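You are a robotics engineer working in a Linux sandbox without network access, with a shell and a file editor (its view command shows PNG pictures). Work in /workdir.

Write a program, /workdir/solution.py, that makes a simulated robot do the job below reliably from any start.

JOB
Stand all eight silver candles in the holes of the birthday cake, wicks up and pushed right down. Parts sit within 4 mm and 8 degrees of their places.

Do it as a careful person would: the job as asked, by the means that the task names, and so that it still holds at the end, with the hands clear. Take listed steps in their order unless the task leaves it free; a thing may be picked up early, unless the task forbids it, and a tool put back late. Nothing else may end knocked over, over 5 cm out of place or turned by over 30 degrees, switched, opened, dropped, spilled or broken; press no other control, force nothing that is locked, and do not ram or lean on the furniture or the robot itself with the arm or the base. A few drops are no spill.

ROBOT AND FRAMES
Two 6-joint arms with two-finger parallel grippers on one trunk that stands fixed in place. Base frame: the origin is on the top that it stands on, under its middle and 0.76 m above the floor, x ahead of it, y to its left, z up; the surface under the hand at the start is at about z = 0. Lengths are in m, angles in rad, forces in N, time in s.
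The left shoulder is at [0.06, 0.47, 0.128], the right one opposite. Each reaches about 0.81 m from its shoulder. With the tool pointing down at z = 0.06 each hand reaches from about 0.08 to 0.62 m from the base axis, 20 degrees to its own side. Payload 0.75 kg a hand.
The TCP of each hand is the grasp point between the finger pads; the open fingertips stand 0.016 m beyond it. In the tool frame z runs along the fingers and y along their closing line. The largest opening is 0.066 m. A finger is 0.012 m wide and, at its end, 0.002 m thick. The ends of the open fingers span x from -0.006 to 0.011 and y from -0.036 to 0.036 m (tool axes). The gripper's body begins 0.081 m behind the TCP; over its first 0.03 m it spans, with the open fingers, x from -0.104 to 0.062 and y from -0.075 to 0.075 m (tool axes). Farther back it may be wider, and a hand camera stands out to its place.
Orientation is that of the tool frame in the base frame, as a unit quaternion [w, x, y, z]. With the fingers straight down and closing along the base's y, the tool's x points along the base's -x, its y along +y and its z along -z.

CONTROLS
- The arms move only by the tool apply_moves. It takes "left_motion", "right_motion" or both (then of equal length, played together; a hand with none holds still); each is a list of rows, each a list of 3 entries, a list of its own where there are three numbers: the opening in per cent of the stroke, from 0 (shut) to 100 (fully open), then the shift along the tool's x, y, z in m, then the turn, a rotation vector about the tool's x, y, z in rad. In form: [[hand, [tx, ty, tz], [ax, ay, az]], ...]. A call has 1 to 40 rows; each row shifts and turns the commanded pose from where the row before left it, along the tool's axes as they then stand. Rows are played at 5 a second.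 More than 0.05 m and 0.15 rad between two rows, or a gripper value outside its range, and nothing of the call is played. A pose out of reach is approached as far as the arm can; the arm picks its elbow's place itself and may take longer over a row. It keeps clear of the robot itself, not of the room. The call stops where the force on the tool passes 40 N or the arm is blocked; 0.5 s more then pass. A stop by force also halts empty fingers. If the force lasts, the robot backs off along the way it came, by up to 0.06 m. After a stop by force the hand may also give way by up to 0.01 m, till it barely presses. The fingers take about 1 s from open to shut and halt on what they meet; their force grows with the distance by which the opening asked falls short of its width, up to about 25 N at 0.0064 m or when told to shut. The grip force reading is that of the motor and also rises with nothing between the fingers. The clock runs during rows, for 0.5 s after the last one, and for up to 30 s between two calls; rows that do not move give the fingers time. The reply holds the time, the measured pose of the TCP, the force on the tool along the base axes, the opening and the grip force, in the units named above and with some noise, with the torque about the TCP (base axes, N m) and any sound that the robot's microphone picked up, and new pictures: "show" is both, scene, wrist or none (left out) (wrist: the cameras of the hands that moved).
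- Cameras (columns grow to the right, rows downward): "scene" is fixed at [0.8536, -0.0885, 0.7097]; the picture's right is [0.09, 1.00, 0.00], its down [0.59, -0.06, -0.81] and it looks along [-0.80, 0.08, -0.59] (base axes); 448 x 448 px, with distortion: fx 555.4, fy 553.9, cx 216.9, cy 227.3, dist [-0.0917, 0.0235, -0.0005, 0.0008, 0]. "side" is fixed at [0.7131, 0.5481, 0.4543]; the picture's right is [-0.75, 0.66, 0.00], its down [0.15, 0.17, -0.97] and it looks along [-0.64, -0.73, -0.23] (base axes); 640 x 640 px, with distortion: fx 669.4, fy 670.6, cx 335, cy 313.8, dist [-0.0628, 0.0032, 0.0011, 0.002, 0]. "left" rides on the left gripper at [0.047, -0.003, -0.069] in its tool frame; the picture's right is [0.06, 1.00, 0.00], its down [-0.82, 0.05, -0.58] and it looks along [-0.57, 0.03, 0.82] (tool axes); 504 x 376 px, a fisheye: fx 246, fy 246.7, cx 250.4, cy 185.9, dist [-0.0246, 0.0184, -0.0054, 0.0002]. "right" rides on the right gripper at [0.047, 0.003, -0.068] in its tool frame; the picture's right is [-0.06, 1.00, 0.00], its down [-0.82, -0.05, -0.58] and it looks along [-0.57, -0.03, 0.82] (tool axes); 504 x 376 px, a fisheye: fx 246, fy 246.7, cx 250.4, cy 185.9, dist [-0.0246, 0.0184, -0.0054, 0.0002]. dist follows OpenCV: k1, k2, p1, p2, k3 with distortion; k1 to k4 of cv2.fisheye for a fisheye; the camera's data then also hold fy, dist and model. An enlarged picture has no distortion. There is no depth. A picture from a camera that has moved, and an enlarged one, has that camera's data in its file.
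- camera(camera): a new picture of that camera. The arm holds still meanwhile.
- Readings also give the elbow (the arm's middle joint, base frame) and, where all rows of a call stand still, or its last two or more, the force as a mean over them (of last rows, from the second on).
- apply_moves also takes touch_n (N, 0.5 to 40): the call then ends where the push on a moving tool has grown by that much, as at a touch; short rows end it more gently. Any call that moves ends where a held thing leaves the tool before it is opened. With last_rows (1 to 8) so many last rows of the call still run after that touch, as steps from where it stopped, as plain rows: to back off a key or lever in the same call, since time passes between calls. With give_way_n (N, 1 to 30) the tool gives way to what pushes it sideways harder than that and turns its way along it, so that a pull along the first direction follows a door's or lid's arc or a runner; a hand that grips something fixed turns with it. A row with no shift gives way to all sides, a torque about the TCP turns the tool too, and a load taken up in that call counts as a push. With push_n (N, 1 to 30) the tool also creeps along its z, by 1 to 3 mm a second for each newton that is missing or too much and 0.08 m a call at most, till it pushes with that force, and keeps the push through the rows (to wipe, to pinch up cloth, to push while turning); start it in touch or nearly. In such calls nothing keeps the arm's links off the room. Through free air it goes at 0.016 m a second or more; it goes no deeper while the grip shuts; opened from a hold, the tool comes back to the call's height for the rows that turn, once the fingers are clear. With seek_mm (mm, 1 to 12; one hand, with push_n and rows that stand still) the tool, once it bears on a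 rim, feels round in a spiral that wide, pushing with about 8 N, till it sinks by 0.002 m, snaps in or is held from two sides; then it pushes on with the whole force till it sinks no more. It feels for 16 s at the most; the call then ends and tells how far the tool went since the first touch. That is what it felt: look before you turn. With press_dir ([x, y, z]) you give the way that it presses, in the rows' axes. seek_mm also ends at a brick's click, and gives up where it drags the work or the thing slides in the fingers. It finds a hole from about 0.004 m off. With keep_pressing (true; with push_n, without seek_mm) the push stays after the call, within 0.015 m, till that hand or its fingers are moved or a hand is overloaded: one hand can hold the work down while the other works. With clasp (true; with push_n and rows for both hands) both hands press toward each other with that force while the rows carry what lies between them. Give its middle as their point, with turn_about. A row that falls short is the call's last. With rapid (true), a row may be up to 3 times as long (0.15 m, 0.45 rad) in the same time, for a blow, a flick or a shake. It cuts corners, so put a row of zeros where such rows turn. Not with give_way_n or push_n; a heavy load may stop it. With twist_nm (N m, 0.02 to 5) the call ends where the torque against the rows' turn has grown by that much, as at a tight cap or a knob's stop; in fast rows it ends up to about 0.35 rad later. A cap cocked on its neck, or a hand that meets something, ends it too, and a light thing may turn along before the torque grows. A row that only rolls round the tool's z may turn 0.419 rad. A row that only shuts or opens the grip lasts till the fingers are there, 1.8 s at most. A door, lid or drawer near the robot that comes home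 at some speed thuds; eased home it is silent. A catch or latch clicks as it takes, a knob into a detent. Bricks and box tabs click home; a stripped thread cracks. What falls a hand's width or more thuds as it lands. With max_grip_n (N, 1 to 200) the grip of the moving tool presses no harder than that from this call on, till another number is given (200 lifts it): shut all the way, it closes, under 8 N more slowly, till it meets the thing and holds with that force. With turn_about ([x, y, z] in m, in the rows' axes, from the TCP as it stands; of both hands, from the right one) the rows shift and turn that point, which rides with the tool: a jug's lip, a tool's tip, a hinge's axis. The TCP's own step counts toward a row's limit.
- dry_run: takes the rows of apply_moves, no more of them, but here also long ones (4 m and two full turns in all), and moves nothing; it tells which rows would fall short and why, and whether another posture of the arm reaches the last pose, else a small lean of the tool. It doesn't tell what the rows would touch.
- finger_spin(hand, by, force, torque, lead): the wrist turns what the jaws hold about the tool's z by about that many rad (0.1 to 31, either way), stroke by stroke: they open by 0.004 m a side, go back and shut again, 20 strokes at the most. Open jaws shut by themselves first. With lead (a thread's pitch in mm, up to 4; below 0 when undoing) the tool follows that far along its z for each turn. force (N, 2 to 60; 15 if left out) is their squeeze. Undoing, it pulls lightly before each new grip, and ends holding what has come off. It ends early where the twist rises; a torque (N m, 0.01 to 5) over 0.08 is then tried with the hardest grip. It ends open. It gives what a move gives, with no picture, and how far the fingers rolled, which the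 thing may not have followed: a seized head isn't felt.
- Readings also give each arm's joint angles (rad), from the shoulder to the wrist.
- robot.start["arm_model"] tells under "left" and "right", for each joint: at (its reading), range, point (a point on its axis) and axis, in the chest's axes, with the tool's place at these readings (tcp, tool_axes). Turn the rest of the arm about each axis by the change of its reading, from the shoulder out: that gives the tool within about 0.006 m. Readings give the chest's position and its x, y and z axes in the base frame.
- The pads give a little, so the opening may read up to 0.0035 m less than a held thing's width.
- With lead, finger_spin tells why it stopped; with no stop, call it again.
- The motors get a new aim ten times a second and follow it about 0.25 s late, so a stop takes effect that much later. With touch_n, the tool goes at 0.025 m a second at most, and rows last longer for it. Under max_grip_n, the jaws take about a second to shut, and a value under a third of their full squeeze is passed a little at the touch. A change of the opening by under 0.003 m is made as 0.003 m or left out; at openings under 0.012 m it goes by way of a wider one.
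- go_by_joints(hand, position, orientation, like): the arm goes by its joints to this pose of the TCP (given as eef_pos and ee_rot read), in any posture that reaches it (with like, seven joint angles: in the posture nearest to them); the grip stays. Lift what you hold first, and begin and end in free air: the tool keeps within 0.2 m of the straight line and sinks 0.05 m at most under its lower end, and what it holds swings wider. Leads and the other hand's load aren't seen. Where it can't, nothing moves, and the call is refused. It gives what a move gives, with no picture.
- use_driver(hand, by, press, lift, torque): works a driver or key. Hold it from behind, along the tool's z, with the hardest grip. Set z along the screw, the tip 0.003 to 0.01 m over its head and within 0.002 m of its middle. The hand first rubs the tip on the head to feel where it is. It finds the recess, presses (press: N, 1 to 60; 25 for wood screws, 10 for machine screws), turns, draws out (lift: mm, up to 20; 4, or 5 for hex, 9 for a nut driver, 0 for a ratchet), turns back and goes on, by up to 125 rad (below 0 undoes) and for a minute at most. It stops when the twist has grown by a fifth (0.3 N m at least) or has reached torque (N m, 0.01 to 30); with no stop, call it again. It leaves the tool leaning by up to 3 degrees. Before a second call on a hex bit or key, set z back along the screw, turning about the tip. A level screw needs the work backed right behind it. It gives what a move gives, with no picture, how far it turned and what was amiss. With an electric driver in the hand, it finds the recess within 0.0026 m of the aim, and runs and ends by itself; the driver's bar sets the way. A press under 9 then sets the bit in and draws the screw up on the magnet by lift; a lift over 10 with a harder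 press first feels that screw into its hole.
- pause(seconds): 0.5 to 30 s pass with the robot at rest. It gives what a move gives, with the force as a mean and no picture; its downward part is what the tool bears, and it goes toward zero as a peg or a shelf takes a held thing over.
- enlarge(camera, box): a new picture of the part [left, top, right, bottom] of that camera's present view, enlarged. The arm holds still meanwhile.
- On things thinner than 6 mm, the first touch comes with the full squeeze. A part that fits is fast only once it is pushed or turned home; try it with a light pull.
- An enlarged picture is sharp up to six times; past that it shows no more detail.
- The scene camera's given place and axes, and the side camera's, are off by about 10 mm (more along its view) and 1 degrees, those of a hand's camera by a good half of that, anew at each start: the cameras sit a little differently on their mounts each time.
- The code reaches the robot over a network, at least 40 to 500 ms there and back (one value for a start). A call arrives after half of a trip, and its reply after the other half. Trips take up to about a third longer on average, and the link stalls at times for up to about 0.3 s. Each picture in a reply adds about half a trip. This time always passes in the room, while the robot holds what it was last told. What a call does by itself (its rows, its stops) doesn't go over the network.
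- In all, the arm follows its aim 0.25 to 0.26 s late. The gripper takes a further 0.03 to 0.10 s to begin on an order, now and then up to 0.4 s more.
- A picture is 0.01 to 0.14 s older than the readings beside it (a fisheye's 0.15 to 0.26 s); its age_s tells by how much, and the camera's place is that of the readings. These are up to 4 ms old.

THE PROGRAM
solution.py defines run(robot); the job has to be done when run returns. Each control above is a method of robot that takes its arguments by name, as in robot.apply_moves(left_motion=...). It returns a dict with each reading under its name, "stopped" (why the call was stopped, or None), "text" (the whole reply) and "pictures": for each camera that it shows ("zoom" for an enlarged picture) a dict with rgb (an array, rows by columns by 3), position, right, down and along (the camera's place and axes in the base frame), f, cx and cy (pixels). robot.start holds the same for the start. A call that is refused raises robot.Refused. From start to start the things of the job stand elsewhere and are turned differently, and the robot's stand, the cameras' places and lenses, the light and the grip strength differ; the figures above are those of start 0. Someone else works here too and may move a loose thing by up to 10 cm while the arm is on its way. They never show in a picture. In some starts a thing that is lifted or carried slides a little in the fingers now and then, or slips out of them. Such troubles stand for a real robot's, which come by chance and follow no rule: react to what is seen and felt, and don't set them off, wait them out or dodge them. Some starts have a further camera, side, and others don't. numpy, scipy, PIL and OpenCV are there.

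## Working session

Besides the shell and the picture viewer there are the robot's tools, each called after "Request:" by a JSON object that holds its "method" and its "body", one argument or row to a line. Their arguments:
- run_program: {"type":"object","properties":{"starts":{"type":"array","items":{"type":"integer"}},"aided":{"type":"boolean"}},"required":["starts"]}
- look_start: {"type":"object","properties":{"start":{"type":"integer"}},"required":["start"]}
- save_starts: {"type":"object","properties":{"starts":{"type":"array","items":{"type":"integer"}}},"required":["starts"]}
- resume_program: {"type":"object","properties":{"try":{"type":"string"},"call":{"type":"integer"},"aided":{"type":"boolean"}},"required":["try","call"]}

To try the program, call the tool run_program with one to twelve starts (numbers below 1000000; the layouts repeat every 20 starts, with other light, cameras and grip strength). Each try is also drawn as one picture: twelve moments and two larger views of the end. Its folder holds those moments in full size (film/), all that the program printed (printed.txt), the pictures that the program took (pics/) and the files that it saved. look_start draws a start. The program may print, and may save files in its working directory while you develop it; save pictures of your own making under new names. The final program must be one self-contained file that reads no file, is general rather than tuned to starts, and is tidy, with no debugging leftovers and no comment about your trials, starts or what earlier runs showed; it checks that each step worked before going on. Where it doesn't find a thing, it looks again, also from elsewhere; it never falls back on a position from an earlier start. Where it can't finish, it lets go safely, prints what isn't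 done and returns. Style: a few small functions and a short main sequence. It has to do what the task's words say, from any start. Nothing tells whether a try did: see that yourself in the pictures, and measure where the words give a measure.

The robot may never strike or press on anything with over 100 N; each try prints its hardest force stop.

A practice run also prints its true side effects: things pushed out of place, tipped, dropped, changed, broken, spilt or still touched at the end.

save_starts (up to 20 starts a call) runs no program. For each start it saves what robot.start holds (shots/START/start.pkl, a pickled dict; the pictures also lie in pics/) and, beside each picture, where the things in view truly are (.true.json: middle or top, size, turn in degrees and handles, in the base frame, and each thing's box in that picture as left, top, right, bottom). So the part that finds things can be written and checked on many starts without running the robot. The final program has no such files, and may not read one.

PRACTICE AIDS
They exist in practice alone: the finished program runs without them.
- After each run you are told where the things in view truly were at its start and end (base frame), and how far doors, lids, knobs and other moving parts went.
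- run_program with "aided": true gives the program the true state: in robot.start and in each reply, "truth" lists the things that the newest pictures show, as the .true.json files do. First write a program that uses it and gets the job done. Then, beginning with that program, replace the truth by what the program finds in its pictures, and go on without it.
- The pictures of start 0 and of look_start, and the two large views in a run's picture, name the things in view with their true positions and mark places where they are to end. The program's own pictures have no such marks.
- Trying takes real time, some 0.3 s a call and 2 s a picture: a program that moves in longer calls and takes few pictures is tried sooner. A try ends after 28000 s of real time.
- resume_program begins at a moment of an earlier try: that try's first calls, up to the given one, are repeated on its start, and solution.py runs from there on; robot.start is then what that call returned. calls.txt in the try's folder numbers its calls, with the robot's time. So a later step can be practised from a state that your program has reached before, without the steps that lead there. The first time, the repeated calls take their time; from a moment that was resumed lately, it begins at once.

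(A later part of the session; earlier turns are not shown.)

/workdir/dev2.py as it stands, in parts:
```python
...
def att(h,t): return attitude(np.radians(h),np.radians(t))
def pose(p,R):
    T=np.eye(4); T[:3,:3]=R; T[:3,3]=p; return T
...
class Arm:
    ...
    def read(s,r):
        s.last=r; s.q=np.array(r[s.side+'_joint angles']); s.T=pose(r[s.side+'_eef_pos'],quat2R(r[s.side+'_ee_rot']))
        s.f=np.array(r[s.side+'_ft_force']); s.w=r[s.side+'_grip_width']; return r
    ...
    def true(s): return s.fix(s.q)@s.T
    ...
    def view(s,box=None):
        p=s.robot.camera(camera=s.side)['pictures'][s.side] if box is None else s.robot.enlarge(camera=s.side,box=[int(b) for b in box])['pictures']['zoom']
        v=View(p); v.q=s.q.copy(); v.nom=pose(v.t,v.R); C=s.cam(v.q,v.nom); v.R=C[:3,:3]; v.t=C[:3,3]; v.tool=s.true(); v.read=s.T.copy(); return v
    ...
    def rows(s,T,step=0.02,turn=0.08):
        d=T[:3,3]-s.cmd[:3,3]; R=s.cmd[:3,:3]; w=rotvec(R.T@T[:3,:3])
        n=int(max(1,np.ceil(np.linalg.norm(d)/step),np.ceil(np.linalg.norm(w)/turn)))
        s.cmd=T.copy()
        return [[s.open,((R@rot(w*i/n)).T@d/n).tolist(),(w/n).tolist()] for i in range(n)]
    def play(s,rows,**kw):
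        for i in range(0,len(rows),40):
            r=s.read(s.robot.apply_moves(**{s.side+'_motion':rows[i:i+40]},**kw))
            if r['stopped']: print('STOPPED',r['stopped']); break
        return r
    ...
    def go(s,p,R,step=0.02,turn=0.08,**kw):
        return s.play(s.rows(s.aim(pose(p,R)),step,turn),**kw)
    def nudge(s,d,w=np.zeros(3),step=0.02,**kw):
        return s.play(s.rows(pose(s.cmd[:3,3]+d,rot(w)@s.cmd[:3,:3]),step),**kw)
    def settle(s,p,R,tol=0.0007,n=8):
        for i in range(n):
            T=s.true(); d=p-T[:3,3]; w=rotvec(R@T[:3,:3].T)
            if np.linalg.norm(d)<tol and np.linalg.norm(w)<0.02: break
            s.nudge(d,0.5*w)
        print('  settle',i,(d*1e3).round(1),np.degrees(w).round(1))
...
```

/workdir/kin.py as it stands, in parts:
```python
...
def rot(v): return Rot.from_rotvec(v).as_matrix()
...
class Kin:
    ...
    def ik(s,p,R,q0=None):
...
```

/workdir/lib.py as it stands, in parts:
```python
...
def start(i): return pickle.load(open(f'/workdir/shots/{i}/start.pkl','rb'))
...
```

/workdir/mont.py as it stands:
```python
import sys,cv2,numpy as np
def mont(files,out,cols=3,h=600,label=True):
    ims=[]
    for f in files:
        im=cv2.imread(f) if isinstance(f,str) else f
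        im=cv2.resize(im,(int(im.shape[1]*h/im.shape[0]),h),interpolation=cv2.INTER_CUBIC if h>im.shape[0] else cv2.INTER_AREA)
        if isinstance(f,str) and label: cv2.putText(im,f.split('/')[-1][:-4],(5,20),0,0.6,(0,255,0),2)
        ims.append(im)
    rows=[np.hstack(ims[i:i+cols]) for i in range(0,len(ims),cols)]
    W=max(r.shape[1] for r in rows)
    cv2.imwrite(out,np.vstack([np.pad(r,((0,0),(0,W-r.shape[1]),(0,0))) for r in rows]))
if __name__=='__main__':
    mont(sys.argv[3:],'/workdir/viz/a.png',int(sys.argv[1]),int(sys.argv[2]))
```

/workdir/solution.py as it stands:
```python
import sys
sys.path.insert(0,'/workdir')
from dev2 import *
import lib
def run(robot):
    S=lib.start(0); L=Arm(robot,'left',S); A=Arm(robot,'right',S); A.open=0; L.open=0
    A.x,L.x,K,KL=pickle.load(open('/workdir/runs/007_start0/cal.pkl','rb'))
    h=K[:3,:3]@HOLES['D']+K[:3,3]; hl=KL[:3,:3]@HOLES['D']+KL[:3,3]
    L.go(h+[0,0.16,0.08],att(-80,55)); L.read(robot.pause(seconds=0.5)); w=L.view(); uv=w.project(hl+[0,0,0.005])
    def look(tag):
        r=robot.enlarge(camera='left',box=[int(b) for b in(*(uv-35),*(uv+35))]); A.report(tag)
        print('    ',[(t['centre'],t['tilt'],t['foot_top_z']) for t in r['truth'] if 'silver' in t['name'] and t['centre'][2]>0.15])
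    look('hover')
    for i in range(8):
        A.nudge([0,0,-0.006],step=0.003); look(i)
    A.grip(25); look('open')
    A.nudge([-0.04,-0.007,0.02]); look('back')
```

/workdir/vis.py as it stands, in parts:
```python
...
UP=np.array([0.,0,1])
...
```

Request:
{"method": "resume_program", "body": {
  "try": "runs/007_start0",
  "call": 77,
  "aided": true
}}

```text
start 0: the program ran to its end; ended at 144 s after 24 calls; force stops 0; side effects: candle is still touched; picture: runs/008_start0/film.png
truly, at the start (base frame, m): silver birthday candle middle [0.203, 0.124, 0.072], turned 179.0 degrees; silver birthday candle middle [0.202, 0.082, 0.072], turned 179.0 degrees; silver birthday candle middle [0.202, 0.04, 0.072], turned 179.0 degrees; silver birthday candle middle [0.201, -0.002, 0.072], turned 179.0 degrees; silver birthday candle middle [0.2, -0.044, 0.072], turned 179.0 degrees; silver birthday candle middle [0.199, -0.086, 0.072], turned 179.0 degrees; silver birthday candle middle [0.199, -0.128, 0.072], turned 179.0 degrees; silver birthday candle middle [0.198, -0.17, 0.072], turned 179.0 degrees; pearl cake pick middle [0.496, -0.138, 0.242], turned -90.0 degrees; pearl cake pick middle [0.496, 0.01, 0.237], turned 90.0 degrees; chocolate birthday cake middle [0.47, -0.07, 0.157], turned 0.0 degrees; pearl cake pick middle [0.561, -0.066, 0.252], turned 0.0 degrees; glass cake stand middle [0.47, -0.07, 0.053], turned 180.0 degrees; lighter safety slide middle [0.285, -0.28, 0.011], slid to -0.0 (shut 0.0, open 0.008); lighter trigger middle [0.289, -0.314, 0.011], slid to -0.0 (shut 0.0, open 0.007); red candle lighter middle [0.305, -0.304, 0.011], turned 20.0 degrees
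truly, at the end (base frame, m): silver birthday candle middle [0.203, 0.124, 0.072], turned 179.0 degrees; silver birthday candle middle [0.202, 0.082, 0.072], turned 179.0 degrees; silver birthday candle middle [0.202, 0.04, 0.072], turned 179.0 degrees; silver birthday candle middle [0.201, -0.002, 0.072], turned 179.0 degrees; silver birthday candle middle [0.2, -0.044, 0.072], turned 179.0 degrees; silver birthday candle middle [0.199, -0.086, 0.072], turned 179.0 degrees; silver birthday candle middle [0.466, -0.074, 0.208], turned -102.0 degrees; silver birthday candle middle [0.198, -0.17, 0.072], turned 179.0 degrees; pearl cake pick middle [0.494, 0.01, 0.236], turned 92.0 degrees; chocolate birthday cake middle [0.47, -0.07, 0.156], turned 0.0 degrees; pearl cake pick middle [0.495, -0.138, 0.241], turned -90.0 degrees; pearl cake pick middle [0.56, -0.06, 0.252], turned 13.0 degrees; glass cake stand middle [0.47, -0.07, 0.053], turned 180.0 degrees; wooden candle block middle [0.201, -0.023, 0.016], turned -91.0 degrees; lighter safety slide middle [0.285, -0.28, 0.011], slid to -0.0 (shut 0.0, open 0.008); lighter trigger middle [0.289, -0.314, 0.011], slid to -0.0 (shut 0.0, open 0.007)
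truly, parts that move: lighter safety slide slides from 0 (shut) to 8 (open) mm: -0 at the start, -0 to -0 on the way, -0 at the end; lighter trigger slides from 0 (shut) to 7 (open) mm: -0 at the start, -0 to -0 on the way, -0 at the end; camera power button slides from 0 (shut) to 2 (open) mm: -0 at the start, -0 to -0 on the way, -0 at the end; camera shutter button slides from 0 (shut) to 2 (open) mm: -0 at the start, -0 to -0 on the way, -0 at the end; blue flip cap turns from 0 (shut) to 170 (open) degrees: 170 at the start, 170 to 170 on the way, 170 at the end; phone side button slides from 0 (shut) to 1 (open) mm: -0 at the start, -0 to -0 on the way, -0 at the end; camera battery flap turns from 0 (shut) to 110 (open) degrees: 0 at the start, 0 to 0 on the way, 0 at the end
hover right t 115.2 true [ 0.4245 -0.0689  0.2582] lag mm [0. 0. 0.] q [ 1.09  0.22  0.    1.51 -1.03  0.92  1.35] f [-1.7 -2.7 -4. ] w 0.0019 25.2
     [([0.425, -0.071, 0.263], 1, [0.199, 0.326])]
0 right t 122.4 true [ 0.4257 -0.069   0.2603] lag mm [-1.2  0.1 -8.1] q [ 1.09  0.22  0.    1.51 -1.04  0.92  1.37] f [0.5 2.2 3.5] w 0.0019 25.1
     [([0.425, -0.071, 0.263], 0, [0.2, 0.327])]
1 right t 124.6 true [ 0.4255 -0.0693  0.2563] lag mm [ -1.    0.3 -10.1] q [ 1.09  0.22  0.    1.52 -1.06  0.91  1.39] f [0.5 2.2 3.6] w 0.0019 24.8
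     [([0.426, -0.071, 0.259], 0, [0.196, 0.323])]
2 right t 126.8 true [ 0.4264 -0.0694  0.2536] lag mm [ -1.8   0.4 -13.3] q [ 1.08  0.22  0.    1.53 -1.07  0.9   1.41] f [0.3 0.9 5. ] w 0.0019 24.7
     [([0.426, -0.072, 0.256], 0, [0.192, 0.319])]
3 right t 128.9 true [ 0.4267 -0.0687  0.2497] lag mm [ -2.1  -0.4 -15.4] q [ 1.09  0.22  0.    1.54 -1.09  0.89  1.43] f [-1.9 -0.2  8.7] w 0.0019 24.8
     [([0.427, -0.07, 0.253], 2, [0.189, 0.316])]
4 right t 131.2 true [ 0.4268 -0.068   0.2446] lag mm [ -2.2  -1.1 -16.3] q [ 1.09  0.23  0.    1.55 -1.1   0.88  1.45] f [-0.8  0.8  5.4] w 0.0014 24.5
     [([0.427, -0.07, 0.25], 6, [0.186, 0.313])]
5 right t 133.4 true [ 0.4265 -0.0685  0.2386] lag mm [ -1.9  -0.7 -16.2] q [ 1.09  0.23  0.    1.57 -1.11  0.87  1.47] f [0.3 1.8 2.8] w 0.0012 25.4
     [([0.428, -0.07, 0.248], 11, [0.185, 0.311])]
6 right t 135.6 true [ 0.427  -0.0684  0.2345] lag mm [ -2.4  -0.9 -18.1] q [ 1.09  0.24  0.    1.58 -1.13  0.87  1.49] f [0.3 0.9 5.4] w 0.0012 25.3
     [([0.429, -0.07, 0.245], 16, [0.183, 0.307])]
7 right t 137.8 true [ 0.4278 -0.0676  0.2312] lag mm [ -3.1  -1.7 -20.8] q [ 1.09  0.24  0.    1.59 -1.14  0.86  1.51] f [-0.1  0.4  7.3] w 0.0012 24.9
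     [([0.43, -0.069, 0.243], 18, [0.181, 0.304])]
open right t 140.6 true [ 0.428  -0.0677  0.2309] lag mm [ -3.3  -1.6 -20.5] q [ 1.09  0.24  0.    1.59 -1.14  0.86  1.5 ] f [-1.3 -2.   0. ] w 0.0163 0.7
     [([0.474, -0.069, 0.213], 109, [0.189, 0.238])]
back right t 142.8 true [ 0.3952 -0.0783  0.2314] lag mm [-10.6   1.8  -1. ] q [ 1.15  0.18  0.    1.66 -1.13  0.93  1.52] f [4.9 6.2 0.3] w 0.0166 0.8
     [([0.466, -0.074, 0.208], 103, [0.19, 0.226])]
```

```bash
cd /workdir && ls runs/008_start0/pics | tr '\n' ' '; python3 mont.py 4 400 $(ls runs/008_start0/pics/*.png | tail -12)
```

```text
101_left.json 101_left.png 102_zoom.json 102_zoom.png 104_zoom.json 104_zoom.png 107_zoom.json 107_zoom.png 109_zoom.json 109_zoom.png 111_zoom.json 111_zoom.png 114_zoom.json 114_zoom.png 116_zoom.json 116_zoom.png 118_zoom.json 118_zoom.png 120_zoom.json 120_zoom.png 123_zoom.json 123_zoom.png 125_zoom.json 125_zoom.png 
```

View /workdir/viz/a.png

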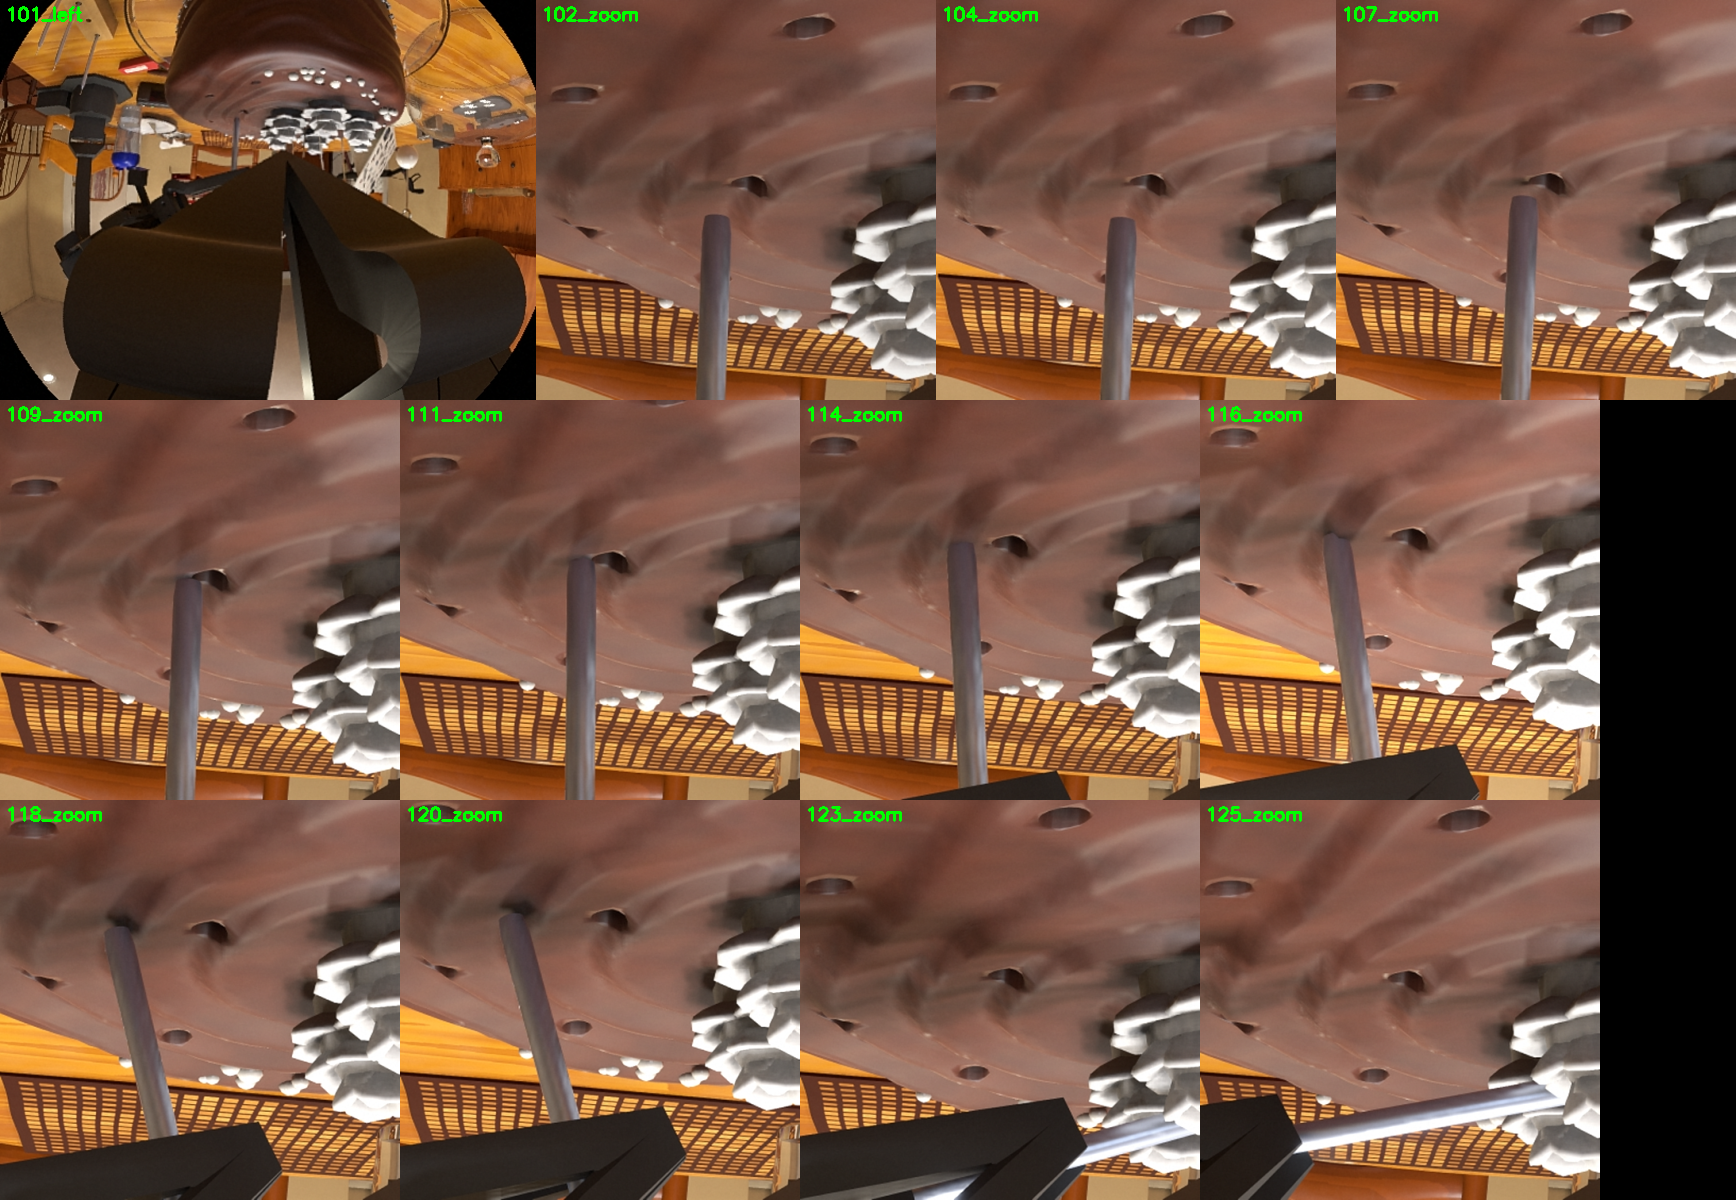

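```bash
cd /workdir
python3 - <<'E'
s=open('/workdir/solution.py').read()
s=s.replace("""    look('hover')
    for i in range(8):
        A.nudge([0,0,-0.006],step=0.003); look(i)
""","""    p=A.true()[:3,3]+[0.0065,0.0,0]; R=A.true()[:3,:3]
    A.settle(p,R); look('hover'); A.view([200,0,284,84])
    for i in range(10):
        p=p-[0,0,0.004]; d=p-A.true()[:3,3]; A.nudge(d,step=0.003); look(i)
""")
open('/workdir/solution.py','w').write(s)
E
```

```text
(no output)
```

Request:
{"method": "resume_program", "body": {
  "try": "runs/007_start0",
  "call": 77,
  "aided": true
}}

```text
start 0: the program ran to its end; ended at 158 s after 37 calls; force stops 0; side effects: none; picture: runs/009_start0/film.png
truly, at the start (base frame, m): silver birthday candle middle [0.203, 0.124, 0.072], turned 179.0 degrees; silver birthday candle middle [0.202, 0.082, 0.072], turned 179.0 degrees; silver birthday candle middle [0.202, 0.04, 0.072], turned 179.0 degrees; silver birthday candle middle [0.201, -0.002, 0.072], turned 179.0 degrees; silver birthday candle middle [0.2, -0.044, 0.072], turned 179.0 degrees; silver birthday candle middle [0.199, -0.086, 0.072], turned 179.0 degrees; silver birthday candle middle [0.199, -0.128, 0.072], turned 179.0 degrees; silver birthday candle middle [0.198, -0.17, 0.072], turned 179.0 degrees; pearl cake pick middle [0.496, -0.138, 0.242], turned -90.0 degrees; pearl cake pick middle [0.496, 0.01, 0.237], turned 90.0 degrees; chocolate birthday cake middle [0.47, -0.07, 0.157], turned 0.0 degrees; pearl cake pick middle [0.561, -0.066, 0.252], turned 0.0 degrees; glass cake stand middle [0.47, -0.07, 0.053], turned 180.0 degrees; lighter safety slide middle [0.285, -0.28, 0.011], slid to -0.0 (shut 0.0, open 0.008);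 lighter trigger middle [0.289, -0.314, 0.011], slid to -0.0 (shut 0.0, open 0.007); red candle lighter middle [0.305, -0.304, 0.011], turned 20.0 degrees
truly, at the end (base frame, m): silver birthday candle middle [0.203, 0.124, 0.072], turned 179.0 degrees; silver birthday candle middle [0.202, 0.082, 0.072], turned 179.0 degrees; silver birthday candle middle [0.202, 0.04, 0.072], turned 179.0 degrees; silver birthday candle middle [0.201, -0.002, 0.072], turned 179.0 degrees; silver birthday candle middle [0.2, -0.044, 0.072], turned 179.0 degrees; silver birthday candle middle [0.199, -0.086, 0.072], turned 179.0 degrees; silver birthday candle middle [0.477, -0.078, 0.197], turned 91.0 degrees; silver birthday candle middle [0.198, -0.17, 0.072], turned 179.0 degrees; pearl cake pick middle [0.486, 0.01, 0.236], turned 99.0 degrees; chocolate birthday cake middle [0.47, -0.07, 0.156], turned 0.0 degrees; pearl cake pick middle [0.49, -0.138, 0.241], turned -96.0 degrees; glass cake stand middle [0.47, -0.07, 0.053], turned 180.0 degrees; pearl cake pick middle [0.56, -0.073, 0.251], turned -11.0 degrees; wooden candle block middle [0.201, -0.023, 0.016], turned -91.0 degrees; lighter safety slide middle [0.285, -0.28, 0.011], slid to -0.0 (shut 0.0, open 0.008); lighter trigger middle [0.289, -0.314, 0.011], slid to -0.0 (shut 0.0, open 0.007)
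truly, parts that move: lighter safety slide slides from 0 (shut) to 8 (open) mm: -0 at the start, -0 to -0 on the way, -0 at the end; lighter trigger slides from 0 (shut) to 7 (open) mm: -0 at the start, -0 to -0 on the way, -0 at the end
 2.  -2.8] w 0.0019 25.2
     [([0.431, -0.071, 0.26], 2, [0.196, 0.323])]
0 right t 132.1 true [ 0.4313 -0.069   0.2573] lag mm [-1.9 -2.6  1.7] q [ 1.07  0.23  0.    1.48 -1.01  0.91  1.32] f [2.3 5.5 0.4] w 0.0019 25.0
     [([0.431, -0.071, 0.26], 1, [0.197, 0.324])]
1 right t 134.2 true [ 0.4314 -0.0695  0.2551] lag mm [-2.2 -2.1 -3.1] q [ 1.07  0.23  0.    1.5  -1.02  0.9   1.34] f [2.8 6.5 1.7] w 0.0019 24.6
     [([0.431, -0.071, 0.258], 1, [0.194, 0.321])]
2 right t 136.4 true [ 0.4316 -0.07    0.25  ] lag mm [-2.8 -1.1 -6.8] q [ 1.07  0.23  0.    1.52 -1.05  0.89  1.38] f [2.9 5.4 1.8] w 0.0019 25.3
     [([0.431, -0.072, 0.254], 2, [0.19, 0.317])]
3 right t 138.6 true [ 0.4311 -0.0707  0.247 ] lag mm [ -2.9   0.6 -11.6] q [ 1.07  0.23  0.    1.54 -1.07  0.88  1.4 ] f [1.3 2.  7. ] w 0.0017 25.3
     [([0.43, -0.073, 0.252], 4, [0.188, 0.316])]
4 right t 140.9 true [ 0.4311 -0.0689  0.2431] lag mm [ -2.9   0.6 -16.5] q [ 1.07  0.24  0.    1.55 -1.09  0.87  1.43] f [0.1 1.6 4.2] w 0.0014 25.0
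     [([0.431, -0.071, 0.249], 9, [0.186, 0.312])]
5 right t 143.0 true [ 0.4311 -0.0685  0.2363] lag mm [ -3.    0.  -18.5] q [ 1.08  0.24  0.    1.56 -1.11  0.86  1.47] f [-0.4  0.7  6.3] w 0.0012 25.6
     [([0.433, -0.07, 0.245], 14, [0.183, 0.308])]
6 right t 145.2 true [ 0.4313 -0.0686  0.2324] lag mm [ -3.3  -0.4 -20.6] q [ 1.08  0.24  0.    1.58 -1.13  0.85  1.49] f [-0.9  1.7  9.5] w 0.0012 25.5
     [([0.433, -0.07, 0.243], 16, [0.181, 0.305])]
7 right t 147.4 true [ 0.432  -0.0685  0.2303] lag mm [ -4.3  -0.8 -24.7] q [ 1.08  0.25  0.    1.59 -1.15  0.84  1.52] f [ 0.7  1.2 11.2] w 0.0012 25.4
     [([0.434, -0.07, 0.241], 18, [0.179, 0.302])]
8 right t 149.6 true [ 0.4341 -0.0692  0.2283] lag mm [ -7.3  -0.7 -30.7] q [ 1.07  0.25  0.    1.6  -1.18  0.83  1.55] f [ 2.7  3.4 14.9] w 0.0012 25.3
     [([0.437, -0.071, 0.239], 21, [0.178, 0.299])]
9 right t 151.9 true [ 0.4335 -0.07    0.2221] lag mm [ -9.8   0.4 -34.5] q [ 1.07  0.25  0.    1.62 -1.21  0.83  1.6 ] f [ 4.   5.1 17.1] w 0.0005 25.1
     [([0.435, -0.073, 0.239], 20, [0.178, 0.299])]
open right t 155.0 true [ 0.434  -0.0696  0.2244] lag mm [-10.3  -0.  -36.8] q [ 1.07  0.25  0.    1.62 -1.22  0.83  1.6 ] f [ 0.7  0.6 -0.3] w 0.0163 0.1
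     [([0.479, -0.078, 0.198], 90, [0.194, 0.201])]
back right t 157.2 true [ 0.3875 -0.0749  0.207 ] lag mm [-3.7 -2.2  0.8] q [ 1.17  0.19  0.    1.76 -1.28  0.89  1.73] f [ 4.3  8.3 -1.1] w 0.0163 0.1
     [([0.477, -0.078, 0.197], 93, [0.19, 0.204])]
```

```bash
cd /workdir && python3 mont.py 5 340 $(ls runs/009_start0/pics/*zoom.png | tail -14)
```

```text
(no output)
```

View /workdir/viz/a.png

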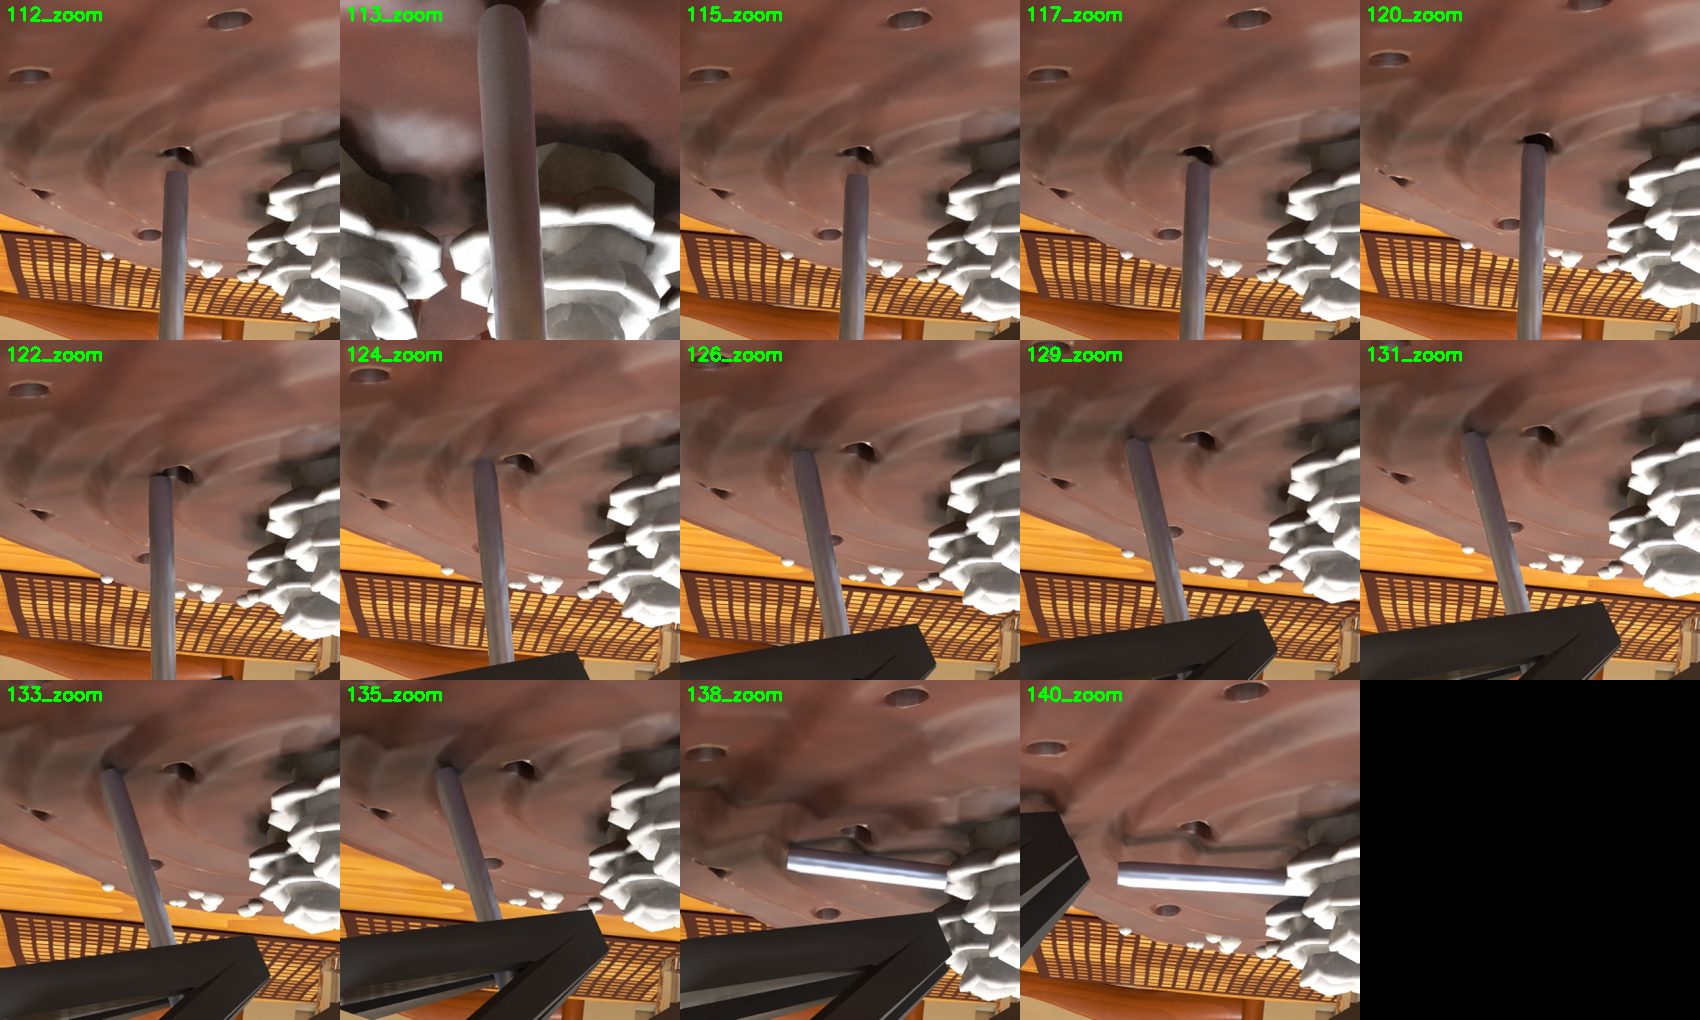

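```bash
cd /workdir
cat > solution.py <<'E'
import sys
sys.path.insert(0,'/workdir')
from dev2 import *
def run(robot):
    A=Arm(robot,'right'); L=Arm(robot,'left'); L.go([0.3,0.3,0.35],att(0,0))
    A.go([0.40,-0.12,0.36],att(10,55)); log=[]
    r=np.array([.6,.8,0]); l=np.array([-.8,.6,0])
    def rec(tag): log.append((tag,A.cmd.copy(),A.T.copy(),A.q.copy(),A.last['time']))
    rec('s')
    for i in range(4): A.read(robot.pause(seconds=2)); rec('p')
    for name,ax,n,st in(('l',l,24,0.00025),('r',r,36,0.0004),('z',-UP,36,0.0004)):
        for sg in(1,-1):
            for i in range(n): A.nudge(ax*st*sg); rec(name)
    pickle.dump((log,{k:v for k,v in robot.start.items() if k!='pictures'}),open('log.pkl','wb'))
E
```

```text
(no output)
```

Request:
{"method": "run_program", "body": {
  "starts": [0,12]
}}

```text
start 0: the program ran to its end; ended at 239 s after 198 calls; force stops 0; side effects: none; picture: runs/010_start0/film.png
truly, at the start (base frame, m): silver birthday candle middle [0.203, 0.124, 0.072], turned 179.0 degrees; silver birthday candle middle [0.202, 0.082, 0.072], turned 179.0 degrees; silver birthday candle middle [0.202, 0.04, 0.072], turned 179.0 degrees; silver birthday candle middle [0.201, -0.002, 0.072], turned 179.0 degrees; silver birthday candle middle [0.2, -0.044, 0.072], turned 179.0 degrees; silver birthday candle middle [0.199, -0.086, 0.072], turned 179.0 degrees; silver birthday candle middle [0.199, -0.128, 0.072], turned 179.0 degrees; silver birthday candle middle [0.198, -0.17, 0.072], turned 179.0 degrees; pearl cake pick middle [0.496, -0.138, 0.242], turned -90.0 degrees; pearl cake pick middle [0.496, 0.01, 0.237], turned 90.0 degrees; chocolate birthday cake middle [0.47, -0.07, 0.157], turned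 0.0 degrees; pearl cake pick middle [0.561, -0.066, 0.252], turned 0.0 degrees; glass cake stand middle [0.47, -0.07, 0.053], turned 180.0 degrees; lighter safety slide middle [0.285, -0.28, 0.011], slid to -0.0 (shut 0.0, open 0.008); lighter trigger middle [0.289, -0.314, 0.011], slid to -0.0 (shut 0.0, open 0.007); red candle lighter middle [0.305, -0.304, 0.011], turned 20.0 degrees
truly, at the end (base frame, m): silver birthday candle middle [0.203, 0.124, 0.072], turned 179.0 degrees; silver birthday candle middle [0.202, 0.082, 0.072], turned 179.0 degrees; silver birthday candle middle [0.202, 0.04, 0.072], turned 179.0 degrees; silver birthday candle middle [0.201, -0.002, 0.072], turned 179.0 degrees; silver birthday candle middle [0.2, -0.044, 0.072], turned 179.0 degrees; silver birthday candle middle [0.199, -0.086, 0.072], turned 179.0 degrees; silver birthday candle middle [0.199, -0.128, 0.072], turned 179.0 degrees; silver birthday candle middle [0.198, -0.17, 0.072], turned 179.0 degrees; pearl cake pick middle [0.496, -0.138, 0.242], turned -90.0 degrees; pearl cake pick middle [0.561, -0.066, 0.252], turned 0.0 degrees; pearl cake pick middle [0.496, 0.01, 0.237], turned 90.0 degrees; chocolate birthday cake middle [0.47, -0.07, 0.157], turned 0.0 degrees; glass cake stand middle [0.47, -0.07, 0.053], turned 180.0 degrees; black mobile phone middle [0.29, 0.44, 0.005], turned -80.0 degrees; lighter safety slide middle [0.285, -0.28, 0.011], slid to -0.0 (shut 0.0, open 0.008); greeting card middle [0.501, 0.52, 0.074], turned -85.0 degrees
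truly, parts that move: lighter safety slide slides from 0 (shut) to 8 (open) mm: -0 at the start, -0 to -0 on the way, -0 at the end; lighter trigger slides from 0 (shut) to 7 (open) mm: -0 at the start, -0 to -0 on the way, -0 at the end; phone side button slides from 0 (shut) to 1 (open) mm: -0 at the start, -0 to -0 on the way, -0 at the end

start 12: the program ran to its end; ended at 179 s after 198 calls; force stops 0; side effects: none; picture: runs/010_start12/film.png
truly, at the start (base frame, m): silver birthday candle middle [0.236, 0.195, 0.072], turned -180.0 degrees; silver birthday candle middle [0.236, 0.153, 0.072], turned -180.0 degrees; silver birthday candle middle [0.236, 0.111, 0.072], turned -180.0 degrees; silver birthday candle middle [0.236, 0.069, 0.072], turned -180.0 degrees; silver birthday candle middle [0.236, 0.027, 0.072], turned -180.0 degrees; silver birthday candle middle [0.237, -0.015, 0.072], turned -180.0 degrees; silver birthday candle middle [0.237, -0.057, 0.072], turned -180.0 degrees; silver birthday candle middle [0.237, -0.099, 0.072], turned -180.0 degrees; blue flip cap middle [0.172, -0.621, 0.197], turned to 170.0 degrees (shut 0.0, open 170.0); pearl cake pick middle [0.496, 0.011, 0.237], turned 90.0 degrees; camera power button middle [0.242, -0.448, 0.06], slid to -0.0 (shut 0.0, open 0.002); camera shutter button middle [0.218, -0.441, 0.06], slid to -0.0 (shut 0.0, open 0.002); blue shaker lid middle [0.124, -0.629, 0.179], turned 180.0 degrees; black compact camera middle [0.25, -0.45, 0.03], turned -15.0 degrees; camera battery flap middle [0.2, -0.437, 0.029], turned to 0.0 degrees (shut 0.0, open 110.0); camera wrist strap middle [0.359, -0.472, 0.002]
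truly, at the end (base frame, m): silver birthday candle middle [0.236, 0.195, 0.072], turned -180.0 degrees; silver birthday candle middle [0.236, 0.153, 0.072], turned -180.0 degrees; silver birthday candle middle [0.236, 0.111, 0.072], turned -180.0 degrees; silver birthday candle middle [0.236, 0.069, 0.072], turned -180.0 degrees; silver birthday candle middle [0.236, 0.027, 0.072], turned -180.0 degrees; silver birthday candle middle [0.237, -0.015, 0.072], turned -180.0 degrees; silver birthday candle middle [0.237, -0.057, 0.072], turned -180.0 degrees; silver birthday candle middle [0.237, -0.099, 0.072], turned -180.0 degrees; pearl cake pick middle [0.496, -0.138, 0.242], turned -90.0 degrees; pearl cake pick middle [0.561, -0.066, 0.252], turned 0.0 degrees; pearl cake pick middle [0.496, 0.011, 0.237], turned 90.0 degrees; chocolate birthday cake middle [0.47, -0.07, 0.157], turned 0.0 degrees; glass cake stand middle [0.47, -0.07, 0.053], turned -180.0 degrees; black mobile phone middle [0.29, 0.44, 0.005], turned -80.0 degrees; lighter safety slide middle [0.285, -0.28, 0.011], slid to -0.0 (shut 0.0, open 0.008); greeting card middle [0.501, 0.52, 0.074], turned -85.0 degrees
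truly, parts that move: blue flip cap turns from 0 (shut) to 170 (open) degrees: 170 at the start, 170 to 170 on the way, 170 at the end; camera power button slides from 0 (shut) to 2 (open) mm: -0 at the start, -0 to -0 on the way, -0 at the end; camera shutter button slides from 0 (shut) to 2 (open) mm: -0 at the start, -0 to -0 on the way, -0 at the end; camera battery flap turns from 0 (shut) to 110 (open) degrees: 0 at the start, 0 to 0 on the way, 0 at the end; lighter safety slide slides from 0 (shut) to 8 (open) mm: -0 at the start, -0 to -0 on the way, -0 at the end
```

```bash
cd /workdir && python3 -c "import matplotlib; print(matplotlib.__version__)"; cat > plot.py <<'E'
import numpy as np, cv2
COL=[(0,0,220),(0,150,0),(220,0,0),(0,150,200),(200,0,200),(150,150,0),(0,0,0)]
def panel(Y,title='',w=800,h=300,X=None,dots=True):
    Y=np.array(Y,float); Y=Y.reshape(len(Y),-1); im=np.full((h,w,3),255,np.uint8)
    X=np.arange(len(Y)) if X is None else np.array(X,float); lo,hi=np.nanmin(Y),np.nanmax(Y)+1e-9
    fx=lambda x:(40+(x-X.min())/(np.ptp(X)+1e-9)*(w-50)).astype(int); fy=lambda y:(h-15-(y-lo)/(hi-lo)*(h-35))
    st=10**np.floor(np.log10((hi-lo)/2)); st*=2 if (hi-lo)/st>10 else 1
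    for g in np.arange(np.ceil(lo/st)*st,hi,st): cv2.line(im,(40,int(fy(g))),(w,int(fy(g))),(220,220,220)); cv2.putText(im,'%g'%round(g,4),(2,int(fy(g))),0,0.35,(0,0,0))
    for j in range(Y.shape[1]):
        P=np.c_[fx(X),fy(Y[:,j])].astype(np.int32); cv2.polylines(im,[P],False,COL[j%7],1,cv2.LINE_AA)
        if dots:
            for p in P: cv2.circle(im,tuple(p.tolist()),2,COL[j%7],-1)
    cv2.putText(im,title,(50,14),0,0.45,(0,0,0)); return im
E
python3 - <<'E'
import pickle,glob
from kin import *; from plot import *
cols=[]
for d in sorted(glob.glob('runs/010_*')):
    log,S=pickle.load(open(d+'/log.pkl','rb')); k=Kin(S,'right')
    B=np.array([[-.8,.6,0],[.6,.8,0],[0,0,1]])
    P=np.array([B@(l[2]-log[0][1])[:3,3] for l in log])*1e3; C=np.array([B@(l[1]-log[0][1])[:3,3] for l in log])*1e3
    Q=np.array([l[3]-log[0][3] for l in log])[:,[0,1,3,4,5,6]]*1e3
    QC=np.array([k.ik(l[1][:3,3],l[1][:3,:3],l[3])[0]-log[0][3] for l in log])[:,[0,1,3,4,5,6]]*1e3
    cols.append(np.vstack([panel(np.c_[P,C],'lat rad z; cmd',900,400),panel(Q,'q',900,350),panel(QC-Q,'lag',900,350)]))
cv2.imwrite('viz/a.png',np.hstack(cols))
E
```

```text
Traceback (most recent call last):
  File "<string>", line 1, in <module>
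    import matplotlib; print(matplotlib.__version__)
    ^^^^^^^^^^^^^^^^^
ModuleNotFoundError: No module named 'matplotlib'
```

View /workdir/viz/a.png

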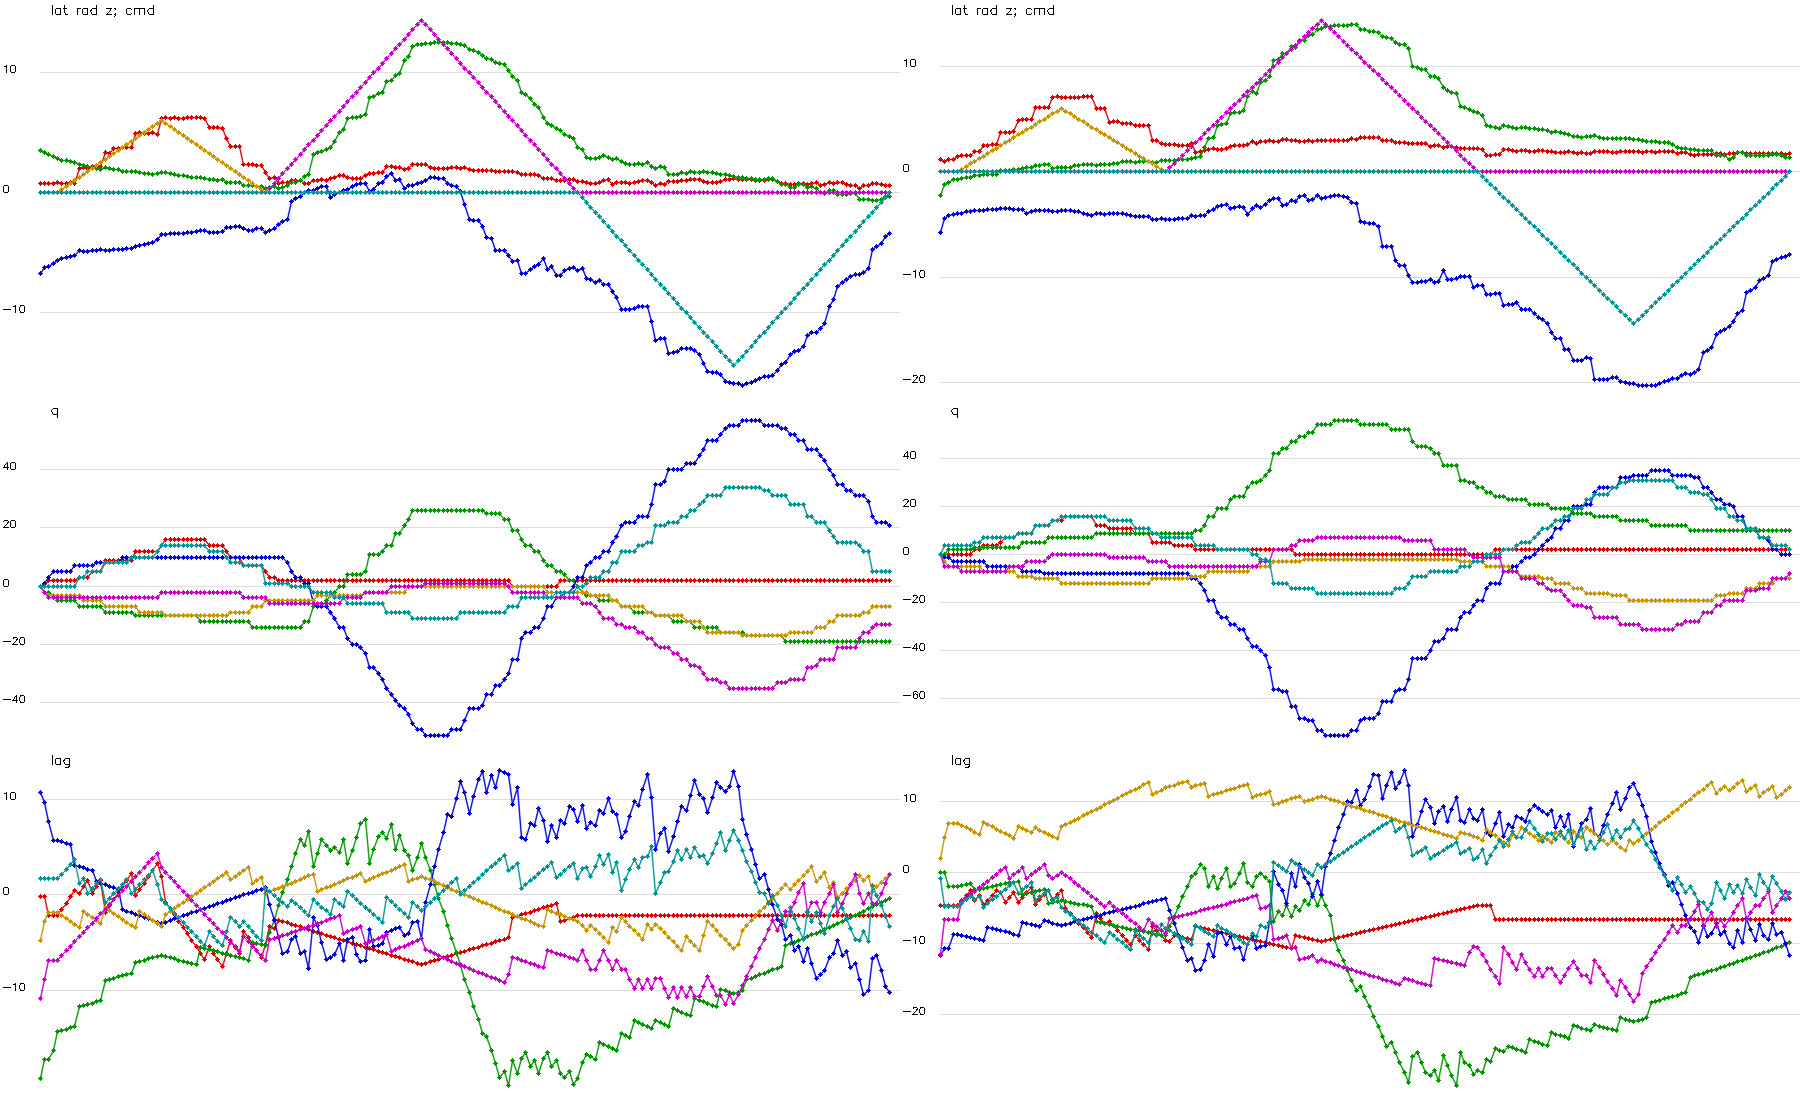

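```bash
cd /workdir && python3 - <<'E'
import pickle,glob
from kin import *
np.set_printoptions(precision=1,suppress=True,linewidth=220)
for d in sorted(glob.glob('runs/010_*')):
    log,S=pickle.load(open(d+'/log.pkl','rb')); k=Kin(S,'right')
    B=np.array([[-.8,.6,0],[.6,.8,0],[0,0,1]])
    P=np.array([B@(l[2]-log[0][1])[:3,3] for l in log])*1e3
    print(P[:53,0]); print(np.array([l[3][0]-log[0][3][0] for l in log[:53]])*1e3)
    print(np.unique(np.round([l[3][3]*1e3 for l in log])))
E
cat > solution.py <<'E'
import sys
sys.path.insert(0,'/workdir')
from dev2 import *
def run(robot):
    A=Arm(robot,'right'); L=Arm(robot,'left'); L.go([0.3,0.3,0.35],att(0,0))
    A.go([0.40,-0.12,0.36],att(10,55)); log=[]
    r=np.array([.6,.8,0]); l=np.array([-.8,.6,0])
    def rec(tag): log.append((tag,A.cmd.copy(),A.T.copy(),A.q.copy(),A.last['time']))
    rec('s')
    A.read(robot.pause(seconds=10)); rec('p')
    def step(d,e,w):
        T=pose(A.cmd[:3,3]+d,A.cmd[:3,:3])
        A.play(A.rows(pose(T[:3,3]+e,T[:3,:3]@rot([0,0,w])))+A.rows(T))
    for e,w in((UP*0.004,0),(0*UP,0.04),(r*0.004,0)):
        for sg in(1,-1):
            for i in range(24): step(l*0.00025*sg,e,w); rec('l')
    pickle.dump((log,{k:v for k,v in robot.start.items() if k!='pictures'}),open('log.pkl','wb'))
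E
cat > plog.py <<'E'
import pickle,glob,sys
from kin import *; from plot import *
cols=[]
for d in sorted(glob.glob('runs/%s_*'%sys.argv[1])):
    log,S=pickle.load(open(d+'/log.pkl','rb')); k=Kin(S,'right')
    B=np.array([[-.8,.6,0],[.6,.8,0],[0,0,1]])
    P=np.array([B@(l[2]-log[0][1])[:3,3] for l in log])*1e3; C=np.array([B@(l[1]-log[0][1])[:3,3] for l in log])*1e3
    cols.append(panel(np.c_[P,C],'lat rad z; cmd',1300,400))
cv2.imwrite('viz/a.png',np.vstack(cols))
E
```

```text
[0.8 0.8 0.8 0.8 0.9 0.8 0.8 0.8 0.8 2.  2.1 2.  2.2 2.1 2.2 3.3 3.3 3.7 3.7 3.7 3.8 3.8 5.  5.  5.  5.  5.  4.8 6.2 6.3 6.2 6.3 6.2 6.2 6.3 6.2 6.2 6.2 6.2 5.5 5.5 5.4 5.3 4.5 3.9 3.9 3.9 2.3 2.3 2.3 2.3 2.3 1.7]
[ 0.  0.  2.  2.  2.  2.  2.  2.  2.  3.  3.  3.  5.  5.  5.  9.  9.  9.  9.  9.  9.  9. 12. 12. 12. 12. 12. 12. 14. 16. 16. 16. 16. 16. 16. 16. 16. 16. 16. 14. 14. 14. 14. 12. 10. 10. 10.  7.  7.  7.  7.  7.  5.]
[1302. 1304. 1306. 1307. 1309. 1311. 1312. 1314. 1316. 1318. 1319. 1321. 1323. 1325. 1328. 1330. 1332. 1333. 1335. 1337. 1339. 1342. 1344. 1346. 1347. 1349. 1351. 1353. 1354. 1356. 1358. 1360. 1361. 1363. 1365. 1368.
 1370. 1374. 1375. 1377. 1381. 1382. 1384. 1386. 1388. 1389. 1391. 1393. 1395. 1396. 1398. 1400. 1403. 1405. 1407. 1408. 1410.]
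[1.2 1.  1.1 1.2 1.5 1.5 1.6 1.6 2.  2.  2.5 2.5 2.6 2.6 3.7 3.7 3.8 3.8 4.9 5.  4.9 4.9 6.1 6.1 6.1 6.1 7.  7.2 7.1 7.1 7.1 7.1 7.1 7.1 7.1 7.1 6.  6.  6.  4.7 4.7 4.7 4.6 4.6 4.6 4.4 4.4 4.4 4.4 2.9 2.9 2.7 2.6]
[ 0.  0.  0.  0.  0.  0.  0.  0.  2.  2.  4.  4.  4.  4.  5.  7.  7.  7.  9.  9.  9.  9. 12. 12. 12. 12. 14. 14. 14. 16. 16. 16. 16. 16. 16. 16. 12. 12. 12. 11. 11. 11. 11. 11. 11.  9.  9.  9.  9.  5.  5.  5.  5.]
[1300. 1302. 1306. 1307. 1309. 1312. 1314. 1318. 1319. 1323. 1328. 1332. 1333. 1335. 1337. 1339. 1340. 1344. 1346. 1349. 1351. 1354. 1356. 1360. 1361. 1363. 1365. 1367. 1368. 1370. 1372. 1374. 1375. 1377. 1379. 1381.
 1382. 1386. 1389. 1391. 1395. 1396. 1398. 1401. 1403. 1407. 1408. 1410.]
```

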